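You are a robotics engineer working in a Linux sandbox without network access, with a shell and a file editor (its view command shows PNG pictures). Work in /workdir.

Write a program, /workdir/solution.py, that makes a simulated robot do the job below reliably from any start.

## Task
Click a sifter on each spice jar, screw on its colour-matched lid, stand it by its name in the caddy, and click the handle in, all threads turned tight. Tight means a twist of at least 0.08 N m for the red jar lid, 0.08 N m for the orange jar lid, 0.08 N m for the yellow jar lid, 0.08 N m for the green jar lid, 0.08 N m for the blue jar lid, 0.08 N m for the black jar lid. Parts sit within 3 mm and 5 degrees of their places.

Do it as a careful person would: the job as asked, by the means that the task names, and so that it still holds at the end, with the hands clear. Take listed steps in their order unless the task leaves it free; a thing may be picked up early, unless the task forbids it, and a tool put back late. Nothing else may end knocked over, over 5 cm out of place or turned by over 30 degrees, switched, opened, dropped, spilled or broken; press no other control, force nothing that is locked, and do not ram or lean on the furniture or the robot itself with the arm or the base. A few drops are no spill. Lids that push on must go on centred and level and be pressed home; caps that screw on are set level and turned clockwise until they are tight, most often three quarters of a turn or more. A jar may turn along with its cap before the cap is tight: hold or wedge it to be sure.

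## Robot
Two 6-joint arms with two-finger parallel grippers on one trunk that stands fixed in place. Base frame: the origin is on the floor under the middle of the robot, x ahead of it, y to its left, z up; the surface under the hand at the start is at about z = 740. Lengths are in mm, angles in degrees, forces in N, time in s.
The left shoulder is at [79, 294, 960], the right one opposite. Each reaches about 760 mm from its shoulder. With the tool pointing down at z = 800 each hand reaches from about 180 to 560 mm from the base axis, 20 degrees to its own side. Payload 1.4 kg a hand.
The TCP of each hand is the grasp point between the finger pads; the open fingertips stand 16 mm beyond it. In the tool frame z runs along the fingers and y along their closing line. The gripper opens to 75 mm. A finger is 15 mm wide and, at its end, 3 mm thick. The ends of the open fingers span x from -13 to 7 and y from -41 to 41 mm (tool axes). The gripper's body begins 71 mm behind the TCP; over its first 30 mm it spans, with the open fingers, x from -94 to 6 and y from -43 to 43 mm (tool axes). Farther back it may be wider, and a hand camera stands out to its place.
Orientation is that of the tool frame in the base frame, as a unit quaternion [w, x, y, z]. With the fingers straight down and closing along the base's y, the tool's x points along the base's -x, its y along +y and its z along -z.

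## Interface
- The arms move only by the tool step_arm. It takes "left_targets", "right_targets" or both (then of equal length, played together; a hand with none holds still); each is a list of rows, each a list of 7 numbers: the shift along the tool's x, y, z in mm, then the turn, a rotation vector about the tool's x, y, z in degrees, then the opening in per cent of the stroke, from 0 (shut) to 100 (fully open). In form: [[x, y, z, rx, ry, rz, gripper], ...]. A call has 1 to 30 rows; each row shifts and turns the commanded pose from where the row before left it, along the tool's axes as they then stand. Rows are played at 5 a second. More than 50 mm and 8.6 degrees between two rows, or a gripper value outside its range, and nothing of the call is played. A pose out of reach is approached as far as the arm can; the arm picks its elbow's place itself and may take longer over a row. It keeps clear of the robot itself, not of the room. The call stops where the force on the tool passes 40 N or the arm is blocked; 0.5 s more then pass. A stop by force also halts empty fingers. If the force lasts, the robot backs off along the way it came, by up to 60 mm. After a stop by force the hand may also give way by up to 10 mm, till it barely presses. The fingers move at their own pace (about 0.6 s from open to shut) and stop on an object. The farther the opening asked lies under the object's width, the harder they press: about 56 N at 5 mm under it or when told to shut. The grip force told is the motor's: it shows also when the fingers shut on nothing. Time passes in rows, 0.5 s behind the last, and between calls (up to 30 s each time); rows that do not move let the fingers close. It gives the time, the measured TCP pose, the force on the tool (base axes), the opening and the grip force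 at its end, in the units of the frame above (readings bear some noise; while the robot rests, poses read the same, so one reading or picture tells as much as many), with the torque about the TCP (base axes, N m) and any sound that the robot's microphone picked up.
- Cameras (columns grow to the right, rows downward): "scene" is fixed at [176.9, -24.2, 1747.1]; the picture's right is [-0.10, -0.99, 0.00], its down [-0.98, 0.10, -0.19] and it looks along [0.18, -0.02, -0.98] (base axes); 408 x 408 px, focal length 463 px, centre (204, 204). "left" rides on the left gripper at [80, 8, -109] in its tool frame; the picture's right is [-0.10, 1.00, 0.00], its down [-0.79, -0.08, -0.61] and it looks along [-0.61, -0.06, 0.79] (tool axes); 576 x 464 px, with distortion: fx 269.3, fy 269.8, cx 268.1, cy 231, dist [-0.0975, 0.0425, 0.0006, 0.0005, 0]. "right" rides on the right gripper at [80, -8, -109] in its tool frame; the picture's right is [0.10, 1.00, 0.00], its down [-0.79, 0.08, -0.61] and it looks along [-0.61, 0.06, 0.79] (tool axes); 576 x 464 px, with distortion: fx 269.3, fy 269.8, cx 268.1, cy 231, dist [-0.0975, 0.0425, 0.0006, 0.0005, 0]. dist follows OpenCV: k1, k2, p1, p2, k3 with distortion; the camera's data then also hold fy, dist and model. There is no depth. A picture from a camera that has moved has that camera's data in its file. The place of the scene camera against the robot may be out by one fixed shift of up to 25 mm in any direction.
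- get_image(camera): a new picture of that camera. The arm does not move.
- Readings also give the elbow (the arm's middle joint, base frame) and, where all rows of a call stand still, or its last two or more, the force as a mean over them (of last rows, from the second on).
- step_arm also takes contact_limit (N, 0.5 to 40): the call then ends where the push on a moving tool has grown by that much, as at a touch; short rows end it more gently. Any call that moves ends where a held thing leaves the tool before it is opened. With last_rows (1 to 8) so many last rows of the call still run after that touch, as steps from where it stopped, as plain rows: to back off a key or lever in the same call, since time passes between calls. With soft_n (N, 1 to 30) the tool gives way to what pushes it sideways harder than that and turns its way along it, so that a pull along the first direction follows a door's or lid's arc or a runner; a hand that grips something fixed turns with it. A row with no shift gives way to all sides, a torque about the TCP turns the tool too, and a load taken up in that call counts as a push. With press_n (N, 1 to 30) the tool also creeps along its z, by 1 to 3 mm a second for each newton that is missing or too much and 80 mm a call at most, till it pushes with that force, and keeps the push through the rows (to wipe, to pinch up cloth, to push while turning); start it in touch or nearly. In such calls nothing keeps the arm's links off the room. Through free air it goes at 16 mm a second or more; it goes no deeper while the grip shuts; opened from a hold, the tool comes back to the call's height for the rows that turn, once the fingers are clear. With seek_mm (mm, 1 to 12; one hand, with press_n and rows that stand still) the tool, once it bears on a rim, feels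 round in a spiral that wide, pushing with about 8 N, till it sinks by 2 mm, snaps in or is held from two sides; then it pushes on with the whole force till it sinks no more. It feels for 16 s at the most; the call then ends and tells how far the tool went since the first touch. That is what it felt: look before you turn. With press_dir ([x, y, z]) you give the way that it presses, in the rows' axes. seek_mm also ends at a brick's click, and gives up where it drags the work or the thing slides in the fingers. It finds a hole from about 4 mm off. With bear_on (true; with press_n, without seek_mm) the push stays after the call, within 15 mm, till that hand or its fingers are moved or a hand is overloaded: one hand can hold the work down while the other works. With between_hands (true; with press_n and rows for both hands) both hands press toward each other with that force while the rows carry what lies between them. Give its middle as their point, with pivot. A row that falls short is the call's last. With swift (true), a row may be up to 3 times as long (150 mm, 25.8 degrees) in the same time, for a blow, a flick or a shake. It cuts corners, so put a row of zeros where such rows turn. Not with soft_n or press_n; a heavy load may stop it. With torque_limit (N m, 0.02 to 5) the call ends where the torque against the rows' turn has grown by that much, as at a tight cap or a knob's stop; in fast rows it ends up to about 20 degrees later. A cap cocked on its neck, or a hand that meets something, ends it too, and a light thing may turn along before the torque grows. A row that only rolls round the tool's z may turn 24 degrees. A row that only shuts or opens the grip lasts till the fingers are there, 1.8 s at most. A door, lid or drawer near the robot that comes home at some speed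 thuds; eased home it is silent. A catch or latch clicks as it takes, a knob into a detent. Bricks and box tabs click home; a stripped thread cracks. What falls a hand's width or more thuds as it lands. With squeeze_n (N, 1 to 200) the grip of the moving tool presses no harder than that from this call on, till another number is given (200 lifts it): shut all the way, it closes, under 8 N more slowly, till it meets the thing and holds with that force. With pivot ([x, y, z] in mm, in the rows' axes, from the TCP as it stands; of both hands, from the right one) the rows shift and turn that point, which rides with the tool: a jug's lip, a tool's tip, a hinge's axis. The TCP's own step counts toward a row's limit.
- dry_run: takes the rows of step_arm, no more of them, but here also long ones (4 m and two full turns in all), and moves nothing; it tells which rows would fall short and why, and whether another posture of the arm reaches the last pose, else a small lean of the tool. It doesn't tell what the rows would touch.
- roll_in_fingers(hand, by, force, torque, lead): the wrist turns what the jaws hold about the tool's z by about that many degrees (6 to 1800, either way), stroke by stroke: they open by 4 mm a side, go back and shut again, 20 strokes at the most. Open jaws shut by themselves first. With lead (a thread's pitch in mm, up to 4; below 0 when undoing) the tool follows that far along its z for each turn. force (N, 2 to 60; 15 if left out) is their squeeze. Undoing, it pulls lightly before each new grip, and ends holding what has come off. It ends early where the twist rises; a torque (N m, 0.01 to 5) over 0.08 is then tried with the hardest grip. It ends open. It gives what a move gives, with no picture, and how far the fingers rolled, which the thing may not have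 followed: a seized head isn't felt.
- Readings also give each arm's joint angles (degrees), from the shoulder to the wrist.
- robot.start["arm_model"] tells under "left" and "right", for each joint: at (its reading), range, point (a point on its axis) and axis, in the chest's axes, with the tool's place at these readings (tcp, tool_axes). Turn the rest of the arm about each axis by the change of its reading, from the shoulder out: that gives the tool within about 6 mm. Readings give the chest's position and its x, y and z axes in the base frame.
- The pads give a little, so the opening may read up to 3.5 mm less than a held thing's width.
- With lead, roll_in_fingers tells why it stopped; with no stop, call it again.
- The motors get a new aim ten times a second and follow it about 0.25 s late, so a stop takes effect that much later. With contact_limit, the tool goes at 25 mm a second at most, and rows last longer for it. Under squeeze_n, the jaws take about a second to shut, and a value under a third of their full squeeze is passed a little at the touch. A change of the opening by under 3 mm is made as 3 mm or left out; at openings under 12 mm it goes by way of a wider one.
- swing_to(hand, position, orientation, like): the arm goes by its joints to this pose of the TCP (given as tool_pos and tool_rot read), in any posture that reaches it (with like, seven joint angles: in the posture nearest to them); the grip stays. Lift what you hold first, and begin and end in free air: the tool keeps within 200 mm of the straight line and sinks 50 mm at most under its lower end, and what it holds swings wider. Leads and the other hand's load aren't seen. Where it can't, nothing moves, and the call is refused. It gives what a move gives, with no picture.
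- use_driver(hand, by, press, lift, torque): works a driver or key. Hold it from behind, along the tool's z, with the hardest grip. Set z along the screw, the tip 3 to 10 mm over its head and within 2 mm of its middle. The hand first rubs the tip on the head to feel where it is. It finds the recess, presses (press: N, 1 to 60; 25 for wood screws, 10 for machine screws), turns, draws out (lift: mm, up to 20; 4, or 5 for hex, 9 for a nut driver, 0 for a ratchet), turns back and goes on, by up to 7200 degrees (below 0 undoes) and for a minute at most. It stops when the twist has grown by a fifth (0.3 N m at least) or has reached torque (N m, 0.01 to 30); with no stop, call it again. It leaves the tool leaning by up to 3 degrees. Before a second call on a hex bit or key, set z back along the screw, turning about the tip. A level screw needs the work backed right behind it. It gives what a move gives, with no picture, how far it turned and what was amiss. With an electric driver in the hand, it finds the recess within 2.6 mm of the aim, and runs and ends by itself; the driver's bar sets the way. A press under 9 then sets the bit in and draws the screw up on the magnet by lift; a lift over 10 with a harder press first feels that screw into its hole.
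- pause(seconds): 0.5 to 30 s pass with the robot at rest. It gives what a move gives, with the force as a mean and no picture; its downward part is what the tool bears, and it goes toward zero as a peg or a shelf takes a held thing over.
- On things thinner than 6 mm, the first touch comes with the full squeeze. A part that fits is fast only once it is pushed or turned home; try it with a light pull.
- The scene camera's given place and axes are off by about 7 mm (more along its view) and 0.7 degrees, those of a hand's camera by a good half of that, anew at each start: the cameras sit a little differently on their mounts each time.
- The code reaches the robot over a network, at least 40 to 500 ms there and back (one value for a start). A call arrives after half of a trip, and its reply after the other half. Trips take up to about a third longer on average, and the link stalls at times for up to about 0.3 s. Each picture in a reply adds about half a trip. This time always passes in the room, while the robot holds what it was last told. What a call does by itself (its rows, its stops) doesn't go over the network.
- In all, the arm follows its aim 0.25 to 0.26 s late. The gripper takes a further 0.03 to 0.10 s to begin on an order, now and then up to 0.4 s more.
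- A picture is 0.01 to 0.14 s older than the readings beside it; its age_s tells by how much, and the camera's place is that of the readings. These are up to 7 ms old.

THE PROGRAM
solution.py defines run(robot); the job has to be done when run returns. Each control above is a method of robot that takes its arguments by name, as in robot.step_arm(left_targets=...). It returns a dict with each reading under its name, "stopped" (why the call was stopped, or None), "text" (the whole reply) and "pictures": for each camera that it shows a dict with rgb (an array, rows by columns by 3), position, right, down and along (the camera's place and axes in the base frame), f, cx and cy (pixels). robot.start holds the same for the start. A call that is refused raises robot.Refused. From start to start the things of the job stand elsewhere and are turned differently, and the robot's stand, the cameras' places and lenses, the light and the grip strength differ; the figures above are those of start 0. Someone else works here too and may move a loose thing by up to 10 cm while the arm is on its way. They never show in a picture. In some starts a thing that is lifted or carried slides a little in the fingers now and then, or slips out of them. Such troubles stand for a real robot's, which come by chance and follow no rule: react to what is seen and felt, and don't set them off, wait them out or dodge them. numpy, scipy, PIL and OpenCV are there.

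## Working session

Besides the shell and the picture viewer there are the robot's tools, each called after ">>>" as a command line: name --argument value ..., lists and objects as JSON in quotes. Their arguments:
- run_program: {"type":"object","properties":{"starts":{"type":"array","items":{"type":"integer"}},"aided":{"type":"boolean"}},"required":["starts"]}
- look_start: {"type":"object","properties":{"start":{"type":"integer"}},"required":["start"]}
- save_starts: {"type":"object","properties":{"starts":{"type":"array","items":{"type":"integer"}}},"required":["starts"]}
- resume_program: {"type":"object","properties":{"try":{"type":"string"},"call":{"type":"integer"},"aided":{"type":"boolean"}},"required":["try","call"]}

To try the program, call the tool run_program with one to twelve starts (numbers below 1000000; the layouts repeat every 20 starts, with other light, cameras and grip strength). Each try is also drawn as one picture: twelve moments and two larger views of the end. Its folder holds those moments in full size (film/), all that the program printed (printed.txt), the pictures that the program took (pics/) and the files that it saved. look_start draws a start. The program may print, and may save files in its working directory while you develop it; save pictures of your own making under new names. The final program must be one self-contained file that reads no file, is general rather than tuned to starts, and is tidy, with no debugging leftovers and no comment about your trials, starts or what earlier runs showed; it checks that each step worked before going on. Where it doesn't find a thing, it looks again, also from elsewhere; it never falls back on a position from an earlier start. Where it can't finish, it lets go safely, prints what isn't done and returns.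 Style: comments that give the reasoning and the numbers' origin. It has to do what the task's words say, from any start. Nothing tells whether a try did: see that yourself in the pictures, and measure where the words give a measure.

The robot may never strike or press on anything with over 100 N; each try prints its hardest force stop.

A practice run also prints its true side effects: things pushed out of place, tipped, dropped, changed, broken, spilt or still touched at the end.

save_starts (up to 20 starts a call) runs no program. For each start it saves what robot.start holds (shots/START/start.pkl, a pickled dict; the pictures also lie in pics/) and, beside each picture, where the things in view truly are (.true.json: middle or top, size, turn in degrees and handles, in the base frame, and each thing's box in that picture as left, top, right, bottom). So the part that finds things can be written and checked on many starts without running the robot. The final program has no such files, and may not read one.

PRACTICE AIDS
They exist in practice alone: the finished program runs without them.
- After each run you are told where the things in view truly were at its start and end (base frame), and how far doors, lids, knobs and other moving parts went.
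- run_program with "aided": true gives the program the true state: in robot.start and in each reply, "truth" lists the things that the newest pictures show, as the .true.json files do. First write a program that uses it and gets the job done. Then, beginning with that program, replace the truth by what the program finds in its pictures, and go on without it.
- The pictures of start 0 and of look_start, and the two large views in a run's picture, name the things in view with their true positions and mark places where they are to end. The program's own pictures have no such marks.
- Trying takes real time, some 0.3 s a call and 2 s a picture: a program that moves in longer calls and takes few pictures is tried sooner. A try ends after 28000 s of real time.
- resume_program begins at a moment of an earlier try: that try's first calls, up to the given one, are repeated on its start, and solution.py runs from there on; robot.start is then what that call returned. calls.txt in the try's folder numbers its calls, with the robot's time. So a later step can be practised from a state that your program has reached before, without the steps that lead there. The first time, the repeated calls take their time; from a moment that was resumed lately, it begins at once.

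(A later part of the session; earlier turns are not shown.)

>>> run_program --starts '[72,73,74,75,76,77,78,79,80,81,82,83]'

```text
start 72: the program ran to its end; ended at 1547 s after 656 calls; force stops 0; side effects: none; picture: runs/021_start72/film.png
truly, at the start (base frame, mm): spice caddy middle [473.0, -61.0, 755.0], turned -82.0 degrees; paprika jar middle [595.0, -280.0, 780.0], turned 166.0 degrees; cayenne jar middle [369.0, -349.0, 780.0], turned -45.0 degrees; curry jar middle [443.0, -239.0, 780.0], turned -68.0 degrees; thyme jar middle [618.0, -159.0, 780.0], turned -111.0 degrees; garlic jar middle [516.0, -258.0, 780.0], turned -6.0 degrees; pepper jar middle [501.0, -363.0, 780.0], turned -167.0 degrees; sifter middle [372.0, -225.0, 745.0], turned -119.0 degrees; red jar lid middle [397.0, 174.0, 751.0], turned -79.0 degrees; sifter middle [247.0, -76.0, 745.0], turned -93.0 degrees; orange jar lid middle [542.0, 179.0, 751.0], turned -87.0 degrees; sifter middle [243.0, -10.0, 745.0], turned -77.0 degrees; yellow jar lid middle [311.0, 69.0, 751.0], turned -86.0 degrees; sifter middle [309.0, -163.0, 745.0], turned -93.0 degrees; green jar lid middle [398.0, 97.0, 751.0], turned -99.0 degrees; sifter middle [321.0, -99.0, 745.0], turned -93.0 degrees
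truly, at the end (base frame, mm): spice caddy middle [473.0, -61.0, 755.0], turned -82.0 degrees; paprika jar middle [427.0, -2.0, 788.0], turned 175.0 degrees; cayenne jar middle [437.0, -66.0, 788.0], turned 35.0 degrees; curry jar middle [446.0, -130.0, 788.0], turned -31.0 degrees; thyme jar middle [498.0, 9.0, 788.0], turned -110.0 degrees; garlic jar middle [508.0, -57.0, 788.0], turned 7.0 degrees; pepper jar middle [517.0, -123.0, 788.0], turned 62.0 degrees; red jar lid middle [427.0, -2.0, 821.0], turned -132.0 degrees; orange jar lid middle [437.0, -66.0, 821.0], turned -94.0 degrees; yellow jar lid middle [446.0, -130.0, 821.0], turned -85.0 degrees; green jar lid middle [498.0, 9.0, 821.0], turned -63.0 degrees; blue jar lid middle [508.0, -57.0, 821.0], turned 147.0 degrees; black jar lid middle [517.0, -123.0, 821.0], turned 79.0 degrees; caddy handle middle [473.0, -62.0, 820.0], turned -82.0 degrees
The job is done.

start 73: the program ran to its end; ended at 1537 s after 771 calls; force stops 0; side effects: none; picture: runs/021_start73/film.png
truly, at the start (base frame, mm): spice caddy middle [570.0, 3.0, 755.0], turned -97.0 degrees; paprika jar middle [675.0, -233.0, 780.0], turned -104.0 degrees; cayenne jar middle [410.0, -289.0, 780.0], turned 143.0 degrees; curry jar middle [492.0, -160.0, 780.0], turned -26.0 degrees; thyme jar middle [681.0, -157.0, 780.0], turned 128.0 degrees; garlic jar middle [507.0, -285.0, 780.0], turned -118.0 degrees; pepper jar middle [579.0, -270.0, 780.0], turned 82.0 degrees; sifter middle [320.0, -104.0, 745.0], turned -101.0 degrees; red jar lid middle [444.0, 245.0, 751.0], turned -51.0 degrees; sifter middle [325.0, -37.0, 745.0], turned -105.0 degrees; orange jar lid middle [545.0, 220.0, 751.0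], turned -88.0 degrees; sifter middle [324.0, 39.0, 745.0], turned -66.0 degrees; yellow jar lid middle [348.0, 138.0, 751.0], turned -139.0 degrees; sifter middle [395.0, -107.0, 745.0], turned 20.0 degrees; green jar lid middle [462.0, 165.0, 751.0], turned -101.0 degrees; sifter middle [416.0, -20.0, 745.0], turned -66.0 degrees
truly, at the end (base frame, mm): spice caddy middle [570.0, 3.0, 755.0], turned -97.0 degrees; paprika jar middle [543.0, 73.0, 788.0], turned -64.0 degrees; cayenne jar middle [534.0, 6.0, 788.0], turned 147.0 degrees; curry jar middle [526.0, -59.0, 788.0], turned -44.0 degrees; thyme jar middle [613.0, 64.0, 788.0], turned -176.0 degrees; garlic jar middle [496.0, -209.0, 762.0], turned 155.0 degrees; pepper jar middle [597.0, -68.0, 788.0], turned 75.0 degrees; red jar lid middle [543.0, 73.0, 821.0], turned -117.0 degrees; orange jar lid middle [534.0, 6.0, 821.0], turned 138.0 degrees; yellow jar lid middle [526.0, -59.0, 821.0], turned 64.0 degrees; green jar lid middle [613.0, 64.0, 821.0], turned -142.0 degrees; blue jar lid middle [510.0, -179.0, 763.0], turned -25.0 degrees; black jar lid middle [597.0, -68.0, 821.0], turned -137.0 degrees; caddy handle middle [705.0, 193.0, 816.0], turned -94.0 degrees
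Setback: the right arm stopped in row 7 (right hand): the held thing left the tool.
Setback: the red jar isn't to be seen in its place.
Setback: the right arm stopped in row 6 (right hand): the held thing left the tool.
The blue jar can't be found.
Not done: the blue jar lacks its place in the caddy; the handle isn't clicked in.

start 74: the program ran to its end; ended at 1503 s after 784 calls; force stops 1, the hardest at 40 N; side effects: none; picture: runs/021_start74/film.png
truly, at the start (base frame, mm): spice caddy middle [568.0, 38.0, 755.0], turned -5.0 degrees; paprika jar middle [659.0, -173.0, 780.0], turned -100.0 degrees; cayenne jar middle [373.0, -254.0, 780.0], turned 124.0 degrees; curry jar middle [472.0, -126.0, 780.0], turned 32.0 degrees; thyme jar middle [576.0, -129.0, 780.0], turned 93.0 degrees; garlic jar middle [502.0, -211.0, 780.0], turned -146.0 degrees; pepper jar middle [586.0, -292.0, 780.0], turned 90.0 degrees; sifter middle [311.0, -168.0, 745.0], turned -107.0 degrees; red jar lid middle [424.0, 284.0, 751.0], turned -89.0 degrees; sifter middle [280.0, -53.0, 745.0], turned -61.0 degrees; orange jar lid middle [558.0, 251.0, 751.0], turned -79.0 degrees; sifter middle [257.0, 159.0, 745.0], turned -92.0 degrees; yellow jar lid middle [344.0, 192.0, 751.0], turned -61.0 degrees; sifter middle [392.0, -130.0, 745.0], turned -33.0 degrees; green jar lid middle [432.0, 195.0, 751.0], turned -94.0 degrees; sifter middle [350.0, 3.0, 745.0], turned -71.0 degrees
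truly, at the end (base frame, mm): spice caddy middle [568.0, 38.0, 755.0], turned -5.0 degrees; paprika jar middle [499.0, 8.0, 788.0], turned -152.0 degrees; cayenne jar middle [563.0, 1.0, 788.0], turned 96.0 degrees; curry jar middle [631.0, -3.0, 788.0], turned 0.0 degrees; thyme jar middle [504.0, 80.0, 788.0], turned 114.0 degrees; garlic jar middle [570.0, 74.0, 788.0], turned -170.0 degrees; pepper jar middle [637.0, 68.0, 788.0], turned 82.0 degrees; red jar lid middle [499.0, 8.0, 821.0], turned 156.0 degrees; orange jar lid middle [563.0, 1.0, 821.0], turned 124.0 degrees; yellow jar lid middle [631.0, -3.0, 821.0], turned 164.0 degrees; green jar lid middle [504.0, 80.0, 821.0], turned -122.0 degrees; blue jar lid middle [570.0, 74.0, 821.0], turned -14.0 degrees; black jar lid middle [637.0, 68.0, 821.0], turned 164.0 degrees; caddy handle middle [567.0, 38.0, 820.0], turned 175.0 degrees
Setback: the right arm stopped in row 6 (right hand): the held thing left the tool.
Setback: the sifter keeps landing on the rim of the black jar.
Setback: the left arm stopped in row 1 (left hand): the force on the tool passed its limit at 40 N (the readings are from after the stop).
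The job is done.

start 75: the program ran to its end; ended at 2051 s after 980 calls; force stops 0; side effects: cayenne lid on the floor; picture: runs/021_start75/film.png
truly, at the start (base frame, mm): spice caddy middle [534.0, 32.0, 755.0], turned -2.0 degrees; paprika jar middle [536.0, -227.0, 780.0], turned -107.0 degrees; cayenne jar middle [373.0, -310.0, 780.0], turned 49.0 degrees; curry jar middle [382.0, -130.0, 780.0], turned -35.0 degrees; thyme jar middle [687.0, -123.0, 780.0], turned 116.0 degrees; garlic jar middle [461.0, -250.0, 780.0], turned 115.0 degrees; pepper jar middle [609.0, -184.0, 780.0], turned 0.0 degrees; sifter middle [305.0, -147.0, 745.0], turned -95.0 degrees; red jar lid middle [430.0, 277.0, 751.0], turned -86.0 degrees; sifter middle [257.0, -84.0, 745.0], turned -98.0 degrees; orange jar lid middle [513.0, 279.0, 751.0], turned -1.0 degrees; sifter middle [262.0, -3.0, 745.0], turned -101.0 degrees; yellow jar lid middle [299.0, 173.0, 751.0], turned -79.0 degrees; sifter middle [345.0, -48.0, 745.0], turned 76.0 degrees; green jar lid middle [434.0, 189.0, 751.0], turned -85.0 degrees; sifter middle [344.0, 28.0, 745.0], turned -78.0 degrees
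truly, at the end (base frame, mm): spice caddy middle [534.0, 32.0, 755.0], turned -2.0 degrees; paprika jar middle [558.0, -167.0, 763.0], turned 164.0 degrees; cayenne jar middle [373.0, -310.0, 780.0], turned 49.0 degrees; curry jar middle [296.0, -246.0, 780.0], turned 10.0 degrees; thyme jar middle [356.0, -413.0, 780.0], turned 1.0 degrees; garlic jar middle [458.0, -241.0, 780.0], turned 66.0 degrees; pepper jar middle [449.0, -376.0, 780.0], turned -67.0 degrees; red jar lid middle [430.0, 277.0, 751.0], turned -86.0 degrees; sifter middle [373.0, -310.0, 817.0], turned -158.0 degrees; yellow jar lid middle [296.0, -246.0, 813.0], turned 50.0 degrees; green jar lid middle [356.0, -413.0, 813.0], turned 65.0 degrees; sifter middle [344.0, 28.0, 745.0], turned -78.0 degrees; blue jar lid middle [458.0, -241.0, 813.0], turned -157.0 degrees; black jar lid middle [449.0, -376.0, 813.0], turned 163.0 degrees; caddy handle middle [611.0, 199.0, 816.0], turned -74.0 degrees
Setback: the right arm stopped in row 7 (right hand): the held thing left the tool.
Setback: the left arm stopped in row 7 (left hand): the held thing left the tool.
The orange lid can't be found.
Setback: the red jar is gone from its place, and may be in the way.
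Not done: the green jar lacks its place in the caddy; the blue jar lacks its place in the caddy; the black jar lacks its place in the caddy; the red jar lacks its sifter, tight lid, place in the caddy; the orange jar lacks its tight lid, place in the caddy; the yellow jar lacks its place in the caddy; the handle isn't clicked in.

start 76: the program ran to its end; ended at 3565 s after 1766 calls; force stops 0; side effects: none; picture: runs/021_start76/film.png
truly, at the start (base frame, mm): spice caddy middle [441.0, 75.0, 755.0], turned -91.0 degrees; paprika jar middle [572.0, -150.0, 780.0], turned -98.0 degrees; cayenne jar middle [329.0, -115.0, 780.0], turned 78.0 degrees; curry jar middle [462.0, -81.0, 780.0], turned -66.0 degrees; thyme jar middle [577.0, -33.0, 780.0], turned 172.0 degrees; garlic jar middle [462.0, -152.0, 780.0], turned -92.0 degrees; pepper jar middle [573.0, -236.0, 780.0], turned -171.0 degrees; sifter middle [221.0, -71.0, 745.0], turned -115.0 degrees; red jar lid middle [388.0, 347.0, 751.0], turned -70.0 degrees; sifter middle [221.0, 77.0, 745.0], turned -62.0 degrees; orange jar lid middle [467.0, 331.0, 751.0], turned -82.0 degrees; sifter middle [229.0, 164.0, 745.0], turned -82.0 degrees; yellow jar lid middle [251.0, 238.0, 751.0], turned 56.0 degrees; sifter middle [307.0, 13.0, 745.0], turned 5.0 degrees; green jar lid middle [343.0, 239.0, 751.0], turned -104.0 degrees; sifter middle [319.0, 71.0, 745.0], turned 77.0 degrees
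truly, at the end (base frame, mm): spice caddy middle [442.0, 75.0, 755.0], turned -91.0 degrees; paprika jar middle [406.0, 140.0, 788.0], turned -91.0 degrees; cayenne jar middle [405.0, 74.0, 788.0], turned 45.0 degrees; curry jar middle [405.0, 9.0, 788.0], turned -150.0 degrees; thyme jar middle [478.0, 141.0, 788.0], turned 74.0 degrees; garlic jar middle [476.0, 73.0, 788.0], turned 151.0 degrees; pepper jar middle [475.0, 7.0, 788.0], turned 174.0 degrees; red jar lid middle [406.0, 140.0, 821.0], turned -47.0 degrees; orange jar lid middle [405.0, 74.0, 821.0], turned 91.0 degrees; yellow jar lid middle [405.0, 9.0, 821.0], turned 32.0 degrees; green jar lid middle [478.0, 141.0, 821.0], turned 105.0 degrees; blue jar lid middle [476.0, 73.0, 821.0], turned -61.0 degrees; black jar lid middle [475.0, 7.0, 821.0], turned 22.0 degrees; caddy handle middle [493.0, 249.0, 755.0], turned -118.0 degrees
Setback: the handle keeps landing on the rim of the caddy.
Setback: the handle keeps landing on the rim of the stand.
Setback: the handle isn't to be seen in its place.
The handle can't be found.
Not done: the handle isn't clicked in.

start 77: the program ran to its end; ended at 1676 s after 734 calls; force stops 0; side effects: none; picture: runs/021_start77/film.png
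truly, at the start (base frame, mm): spice caddy middle [507.0, 11.0, 755.0], turned -16.0 degrees; paprika jar middle [608.0, -262.0, 780.0], turned -156.0 degrees; cayenne jar middle [352.0, -342.0, 780.0], turned 72.0 degrees; curry jar middle [467.0, -153.0, 780.0], turned 67.0 degrees; thyme jar middle [582.0, -163.0, 780.0], turned 102.0 degrees; garlic jar middle [427.0, -279.0, 780.0], turned -95.0 degrees; pepper jar middle [522.0, -273.0, 780.0], turned 82.0 degrees; sifter middle [273.0, -163.0, 745.0], turned -92.0 degrees; red jar lid middle [361.0, 235.0, 751.0], turned -91.0 degrees; sifter middle [343.0, -125.0, 745.0], turned -96.0 degrees; orange jar lid middle [436.0, 234.0, 751.0], turned -87.0 degrees; sifter middle [234.0, -26.0, 745.0], turned -90.0 degrees; yellow jar lid middle [260.0, 169.0, 751.0], turned -75.0 degrees; sifter middle [263.0, -94.0, 745.0], turned -74.0 degrees; green jar lid middle [339.0, 140.0, 751.0], turned 178.0 degrees; sifter middle [336.0, -43.0, 745.0], turned -22.0 degrees
truly, at the end (base frame, mm): spice caddy middle [507.0, 11.0, 755.0], turned -16.0 degrees; paprika jar middle [433.0, -6.0, 788.0], turned 169.0 degrees; cayenne jar middle [496.0, -24.0, 788.0], turned 91.0 degrees; curry jar middle [560.0, -42.0, 788.0], turned 46.0 degrees; thyme jar middle [389.0, -433.0, 762.0], turned 120.0 degrees; garlic jar middle [516.0, 45.0, 788.0], turned -122.0 degrees; pepper jar middle [580.0, 29.0, 788.0], turned 95.0 degrees; red jar lid middle [433.0, -6.0, 821.0], turned 171.0 degrees; orange jar lid middle [496.0, -24.0, 821.0], turned -56.0 degrees; yellow jar lid middle [560.0, -42.0, 821.0], turned -23.0 degrees; green jar lid middle [339.0, 140.0, 751.0], turned 178.0 degrees; sifter middle [336.0,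 -43.0, 745.0], turned -22.0 degrees; blue jar lid middle [516.0, 45.0, 821.0], turned -135.0 degrees; black jar lid middle [580.0, 29.0, 821.0], turned 157.0 degrees; caddy handle middle [610.0, 190.0, 816.0], turned -91.0 degrees
Setback: the green jar is gone from its place, and may be in the way.
The green jar can't be found.
Setback: the sifter isn't to be seen in its place.
Setback: the sifter keeps landing on the rim of the black jar.
Not done: the green jar lacks its sifter, tight lid, place in the caddy; the handle isn't clicked in.

start 78: the program ran to its end; ended at 1645 s after 859 calls; force stops 0; side effects: none; picture: runs/021_start78/film.png
truly, at the start (base frame, mm): spice caddy middle [505.0, 35.0, 755.0], turned -96.0 degrees; paprika jar middle [575.0, -145.0, 780.0], turned -101.0 degrees; cayenne jar middle [368.0, -285.0, 780.0], turned -123.0 degrees; curry jar middle [461.0, -124.0, 780.0], turned -55.0 degrees; thyme jar middle [644.0, -145.0, 780.0], turned 176.0 degrees; garlic jar middle [501.0, -218.0, 780.0], turned -61.0 degrees; pepper jar middle [622.0, -231.0, 780.0], turned -86.0 degrees; sifter middle [282.0, -153.0, 745.0], turned -91.0 degrees; red jar lid middle [398.0, 301.0, 751.0], turned -164.0 degrees; sifter middle [261.0, -49.0, 745.0], turned -95.0 degrees; orange jar lid middle [477.0, 309.0, 751.0], turned 56.0 degrees; sifter middle [249.0, 34.0, 745.0], turned -79.0 degrees; yellow jar lid middle [335.0, 177.0, 751.0], turned 43.0 degrees; sifter middle [329.0, -92.0, 745.0], turned -66.0 degrees; green jar lid middle [421.0, 213.0, 751.0], turned -96.0 degrees; sifter middle [370.0, 28.0, 745.0], turned 123.0 degrees
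truly, at the end (base frame, mm): spice caddy middle [505.0, 35.0, 755.0], turned -96.0 degrees; paprika jar middle [475.0, 103.0, 788.0], turned -113.0 degrees; cayenne jar middle [467.0, 38.0, 788.0], turned -175.0 degrees; curry jar middle [461.0, -27.0, 788.0], turned -83.0 degrees; thyme jar middle [547.0, 96.0, 788.0], turned 130.0 degrees; garlic jar middle [540.0, 30.0, 788.0], turned -66.0 degrees; pepper jar middle [533.0, -35.0, 788.0], turned -95.0 degrees; red jar lid middle [475.0, 103.0, 821.0], turned 129.0 degrees; orange jar lid middle [467.0, 38.0, 821.0], turned -98.0 degrees; yellow jar lid middle [461.0, -27.0, 821.0], turned -33.0 degrees; green jar lid middle [547.0, 96.0, 821.0], turned 165.0 degrees; blue jar lid middle [540.0, 30.0, 821.0], turned -104.0 degrees; black jar lid middle [533.0, -35.0, 821.0], turned -36.0 degrees; caddy handle middle [505.0, 34.0, 820.0], turned -95.0 degrees
Setback: the caddy isn't to be seen in its place.
Setback: the left arm didn't get to where it was sent.
Setback: the handle isn't to be seen in its place.
Setback: the handle keeps landing on the rim of the caddy.
Setback: no clear way for the left arm.
The job is done.

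start 79: the program ran to its end; ended at 1462 s after 787 calls; force stops 0; side effects: none; picture: runs/021_start79/film.png
truly, at the start (base frame, mm): spice caddy middle [512.0, -68.0, 755.0], turned -93.0 degrees; paprika jar middle [601.0, -305.0, 780.0], turned -117.0 degrees; cayenne jar middle [423.0, -378.0, 780.0], turned -145.0 degrees; curry jar middle [437.0, -247.0, 780.0], turned -87.0 degrees; thyme jar middle [543.0, -226.0, 780.0], turned -113.0 degrees; garlic jar middle [503.0, -344.0, 780.0], turned -88.0 degrees; pepper jar middle [703.0, -386.0, 780.0], turned 134.0 degrees; sifter middle [264.0, -181.0, 745.0], turned -51.0 degrees; red jar lid middle [421.0, 183.0, 751.0], turned -87.0 degrees; sifter middle [290.0, -68.0, 745.0], turned -76.0 degrees; orange jar lid middle [528.0, 169.0, 751.0], turned 105.0 degrees; sifter middle [262.0, -2.0, 745.0], turned -22.0 degrees; yellow jar lid middle [303.0, 112.0, 751.0], turned 75.0 degrees; sifter middle [373.0, -188.0, 745.0], turned 7.0 degrees; green jar lid middle [430.0, 104.0, 751.0], turned -106.0 degrees; sifter middle [362.0, -87.0, 745.0], turned -29.0 degrees
truly, at the end (base frame, mm): spice caddy middle [512.0, -68.0, 755.0], turned -93.0 degrees; paprika jar middle [478.0, -1.0, 788.0], turned -88.0 degrees; cayenne jar middle [476.0, -66.0, 788.0], turned -112.0 degrees; curry jar middle [471.0, -131.0, 788.0], turned -32.0 degrees; thyme jar middle [550.0, -5.0, 788.0], turned -118.0 degrees; garlic jar middle [547.0, -71.0, 788.0], turned -62.0 degrees; pepper jar middle [544.0, -136.0, 788.0], turned -18.0 degrees; red jar lid middle [478.0, -1.0, 821.0], turned -179.0 degrees; orange jar lid middle [476.0, -66.0, 821.0], turned 174.0 degrees; yellow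 jar lid middle [471.0, -131.0, 821.0], turned 23.0 degrees; green jar lid middle [550.0, -5.0, 821.0], turned -163.0 degrees; blue jar lid middle [547.0, -71.0, 821.0], turned 110.0 degrees; black jar lid middle [544.0, -136.0, 821.0], turned 173.0 degrees; caddy handle middle [512.0, -68.0, 820.0], turned -93.0 degrees
Setback: the caddy isn't to be seen in its place.
The job is done.

start 80: the program ran to its end; ended at 1521 s after 877 calls; force stops 0; side effects: caddy handle is still touched; picture: runs/021_start80/film.png
truly, at the start (base frame, mm): spice caddy middle [507.0, -5.0, 755.0], turned 75.0 degrees; paprika jar middle [531.0, -250.0, 780.0], turned -115.0 degrees; cayenne jar middle [397.0, -361.0, 780.0], turned -12.0 degrees; curry jar middle [343.0, -175.0, 780.0], turned 26.0 degrees; thyme jar middle [531.0, -175.0, 780.0], turned -115.0 degrees; garlic jar middle [438.0, -244.0, 780.0], turned -80.0 degrees; pepper jar middle [593.0, -334.0, 780.0], turned -76.0 degrees; sifter middle [343.0, -101.0, 745.0], turned -4.0 degrees; red jar lid middle [382.0, 246.0, 751.0], turned 167.0 degrees; sifter middle [283.0, -103.0, 745.0], turned -78.0 degrees; orange jar lid middle [492.0, 251.0, 751.0], turned 24.0 degrees; sifter middle [214.0, -76.0, 745.0], turned -71.0 degrees; yellow jar lid middle [312.0, 104.0, 751.0], turned 27.0 degrees; sifter middle [344.0, -38.0, 745.0], turned -86.0 degrees; green jar lid middle [390.0, 163.0, 751.0], turned 0.0 degrees; sifter middle [251.0, 3.0, 745.0], turned -86.0 degrees
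truly, at the end (base frame, mm): spice caddy middle [507.0, -5.0, 755.0], turned 75.0 degrees; paprika jar middle [524.0, -79.0, 788.0], turned -47.0 degrees; cayenne jar middle [540.0, -15.0, 788.0], turned -49.0 degrees; curry jar middle [558.0, 49.0, 788.0], turned -88.0 degrees; thyme jar middle [456.0, -58.0, 788.0], turned 99.0 degrees; garlic jar middle [471.0, 4.0, 788.0], turned -112.0 degrees; pepper jar middle [489.0, 68.0, 788.0], turned -77.0 degrees; red jar lid middle [524.0, -79.0, 821.0], turned 98.0 degrees; orange jar lid middle [540.0, -15.0, 821.0], turned -124.0 degrees; yellow jar lid middle [558.0, 49.0, 821.0], turned -51.0 degrees; green jar lid middle [456.0, -58.0, 821.0], turned 174.0 degrees; blue jar lid middle [471.0, 4.0, 821.0], turned -74.0 degrees; black jar lid middle [489.0, 68.0, 821.0], turned 139.0 degrees; caddy handle middle [574.0, 237.0, 919.0], turned -83.0 degrees; handle rest middle [568.0, 192.0, 751.0], turned -92.0 degrees; spice caddy leaflet middle [731.0, 16.0, 873.0], turned -89.0 degrees
Setback: the handle doesn't lie in the fingers as it should.
Setback: the stand isn't to be seen in its place.
Not done: the handle isn't clicked in; the left hand still holds the handle.

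start 81: the program ran to its end; ended at 1603 s after 818 calls; force stops 1, the hardest at 40 N; side effects: none; picture: runs/021_start81/film.png
truly, at the start (base frame, mm): spice caddy middle [555.0, 46.0, 755.0], turned -24.0 degrees; paprika jar middle [678.0, -121.0, 780.0], turned -86.0 degrees; cayenne jar middle [444.0, -298.0, 780.0], turned 21.0 degrees; curry jar middle [415.0, -134.0, 780.0], turned 52.0 degrees; thyme jar middle [592.0, -132.0, 780.0], turned -116.0 degrees; garlic jar middle [496.0, -174.0, 780.0], turned -97.0 degrees; pepper jar middle [596.0, -267.0, 780.0], turned -66.0 degrees; sifter middle [249.0, -71.0, 745.0], turned -66.0 degrees; red jar lid middle [426.0, 281.0, 751.0], turned 131.0 degrees; sifter middle [261.0, 16.0, 745.0], turned -78.0 degrees; orange jar lid middle [576.0, 262.0, 751.0], turned -99.0 degrees; sifter middle [284.0, 99.0, 745.0], turned -108.0 degrees; yellow jar lid middle [289.0, 178.0, 751.0], turned 50.0 degrees; sifter middle [339.0, -114.0, 745.0], turned -71.0 degrees; green jar lid middle [370.0, 193.0, 751.0], turned -65.0 degrees; sifter middle [348.0, 12.0, 745.0], turned -78.0 degrees
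truly, at the end (base frame, mm): spice caddy middle [555.0, 46.0, 755.0], turned -24.0 degrees; paprika jar middle [480.0, 39.0, 788.0], turned -61.0 degrees; cayenne jar middle [539.0, 14.0, 788.0], turned 16.0 degrees; curry jar middle [600.0, -14.0, 788.0], turned 31.0 degrees; thyme jar middle [509.0, 106.0, 788.0], turned -130.0 degrees; garlic jar middle [570.0, 79.0, 788.0], turned -122.0 degrees; pepper jar middle [628.0, 51.0, 788.0], turned -78.0 degrees; red jar lid middle [480.0, 39.0, 821.0], turned 32.0 degrees; orange jar lid middle [539.0, 14.0, 821.0], turned 157.0 degrees; yellow jar lid middle [600.0, -14.0, 821.0], turned 60.0 degrees; green jar lid middle [509.0, 106.0, 821.0], turned -136.0 degrees; blue jar lid middle [570.0, 79.0, 821.0], turned -170.0 degrees; black jar lid middle [628.0, 51.0, 821.0], turned 98.0 degrees; caddy handle middle [554.0, 46.0, 820.0], turned 156.0 degrees
Setback: the blue lid isn't to be seen in its place.
Setback: the left arm stopped in row 1 (left hand): the force on the tool passed its limit at 40 N (the readings are from after the stop).
Setback: the orange jar keeps landing on the rim of the caddy.
The job is done.

start 82: the program ran to its end; ended at 1438 s after 692 calls; force stops 0; side effects: none; picture: runs/021_start82/film.png
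truly, at the start (base frame, mm): spice caddy middle [496.0, 36.0, 755.0], turned -90.0 degrees; paprika jar middle [646.0, -143.0, 780.0], turned -99.0 degrees; cayenne jar middle [452.0, -288.0, 780.0], turned -131.0 degrees; curry jar middle [488.0, -115.0, 780.0], turned -141.0 degrees; thyme jar middle [642.0, -34.0, 780.0], turned 61.0 degrees; garlic jar middle [347.0, -176.0, 780.0], turned 142.0 degrees; pepper jar middle [488.0, -208.0, 780.0], turned 86.0 degrees; sifter middle [307.0, -85.0, 745.0], turned -93.0 degrees; red jar lid middle [426.0, 286.0, 751.0], turned -88.0 degrees; sifter middle [232.0, -14.0, 745.0], turned -89.0 degrees; orange jar lid middle [538.0, 283.0, 751.0], turned -86.0 degrees; sifter middle [270.0, 91.0, 745.0], turned -86.0 degrees; yellow jar lid middle [272.0, 164.0, 751.0], turned -44.0 degrees; sifter middle [371.0, -46.0, 745.0], turned -51.0 degrees; green jar lid middle [357.0, 213.0, 751.0], turned -23.0 degrees; sifter middle [353.0, 62.0, 745.0], turned -153.0 degrees
truly, at the end (base frame, mm): spice caddy middle [496.0, 36.0, 755.0], turned -90.0 degrees; paprika jar middle [458.0, 102.0, 788.0], turned -138.0 degrees; cayenne jar middle [459.0, 36.0, 788.0], turned -131.0 degrees; curry jar middle [460.0, -30.0, 788.0], turned -180.0 degrees; thyme jar middle [531.0, 103.0, 788.0], turned -22.0 degrees; garlic jar middle [531.0, 36.0, 788.0], turned 85.0 degrees; pepper jar middle [531.0, -29.0, 788.0], turned -79.0 degrees; red jar lid middle [458.0, 102.0, 821.0], turned -126.0 degrees; orange jar lid middle [459.0, 36.0, 821.0], turned 85.0 degrees; yellow jar lid middle [460.0, -30.0, 821.0], turned -4.0 degrees; green jar lid middle [531.0, 103.0, 821.0], turned -177.0 degrees; blue jar lid middle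 [531.0, 36.0, 821.0], turned -177.0 degrees; black jar lid middle [531.0, -29.0, 821.0], turned -111.0 degrees; caddy handle middle [496.0, 36.0, 820.0], turned -89.0 degrees
The job is done.

start 83: the program ran to its end; ended at 1503 s after 800 calls; force stops 0; side effects: none; picture: runs/021_start83/film.png
truly, at the start (base frame, mm): spice caddy middle [492.0, -59.0, 755.0], turned -91.0 degrees; paprika jar middle [531.0, -300.0, 780.0], turned -115.0 degrees; cayenne jar middle [364.0, -317.0, 780.0], turned 148.0 degrees; curry jar middle [434.0, -221.0, 780.0], turned -63.0 degrees; thyme jar middle [617.0, -233.0, 780.0], turned 27.0 degrees; garlic jar middle [534.0, -212.0, 780.0], turned -71.0 degrees; pepper jar middle [442.0, -332.0, 780.0], turned -60.0 degrees; sifter middle [210.0, -189.0, 745.0], turned -83.0 degrees; red jar lid middle [381.0, 198.0, 751.0], turned 96.0 degrees; sifter middle [233.0, -101.0, 745.0], turned -90.0 degrees; orange jar lid middle [470.0, 169.0, 751.0], turned -95.0 degrees; sifter middle [192.0, 29.0, 745.0], turned -96.0 degrees; yellow jar lid middle [247.0, 93.0, 751.0], turned -162.0 degrees; sifter middle [349.0, -181.0, 745.0], turned -21.0 degrees; green jar lid middle [366.0, 44.0, 751.0], turned -91.0 degrees; sifter middle [309.0, -96.0, 745.0], turned 61.0 degrees
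truly, at the end (base frame, mm): spice caddy middle [492.0, -59.0, 755.0], turned -91.0 degrees; paprika jar middle [456.0, 7.0, 788.0], turned -126.0 degrees; cayenne jar middle [455.0, -58.0, 788.0], turned -144.0 degrees; curry jar middle [454.0, -124.0, 788.0], turned -9.0 degrees; thyme jar middle [528.0, 6.0, 788.0], turned 7.0 degrees; garlic jar middle [527.0, -60.0, 788.0], turned -62.0 degrees; pepper jar middle [527.0, -126.0, 788.0], turned -42.0 degrees; red jar lid middle [456.0, 7.0, 821.0], turned 10.0 degrees; orange jar lid middle [455.0, -58.0, 821.0], turned -118.0 degrees; yellow jar lid middle [454.0, -124.0, 821.0], turned -163.0 degrees; green jar lid middle [528.0, 6.0, 821.0], turned -53.0 degrees; blue jar lid middle [527.0, -60.0, 821.0], turned -56.0 degrees; black jar lid middle [527.0, -126.0, 821.0], turned 111.0 degrees; caddy handle middle [492.0, -59.0, 820.0], turned -90.0 degrees
Setback: the sifter keeps landing on the rim of the yellow jar.
Setback: the handle doesn't lie in the fingers as it should.
The job is done.
```

```bash
cd /workdir; wc -l src/*.py; ls runs | tail -15
```

```text
   209 src/a_geom.py
   169 src/b_belief.py
   274 src/c_arm.py
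   343 src/d_measure.py
   136 src/e_find.py
   242 src/f_room.py
   273 src/g_plan.py
   554 src/h_job.py
  2200 total
020_start69
020_start70
020_start71
021_start72
021_start73
021_start74
021_start75
021_start76
021_start77
021_start78
021_start79
021_start80
021_start81
021_start82
021_start83
```

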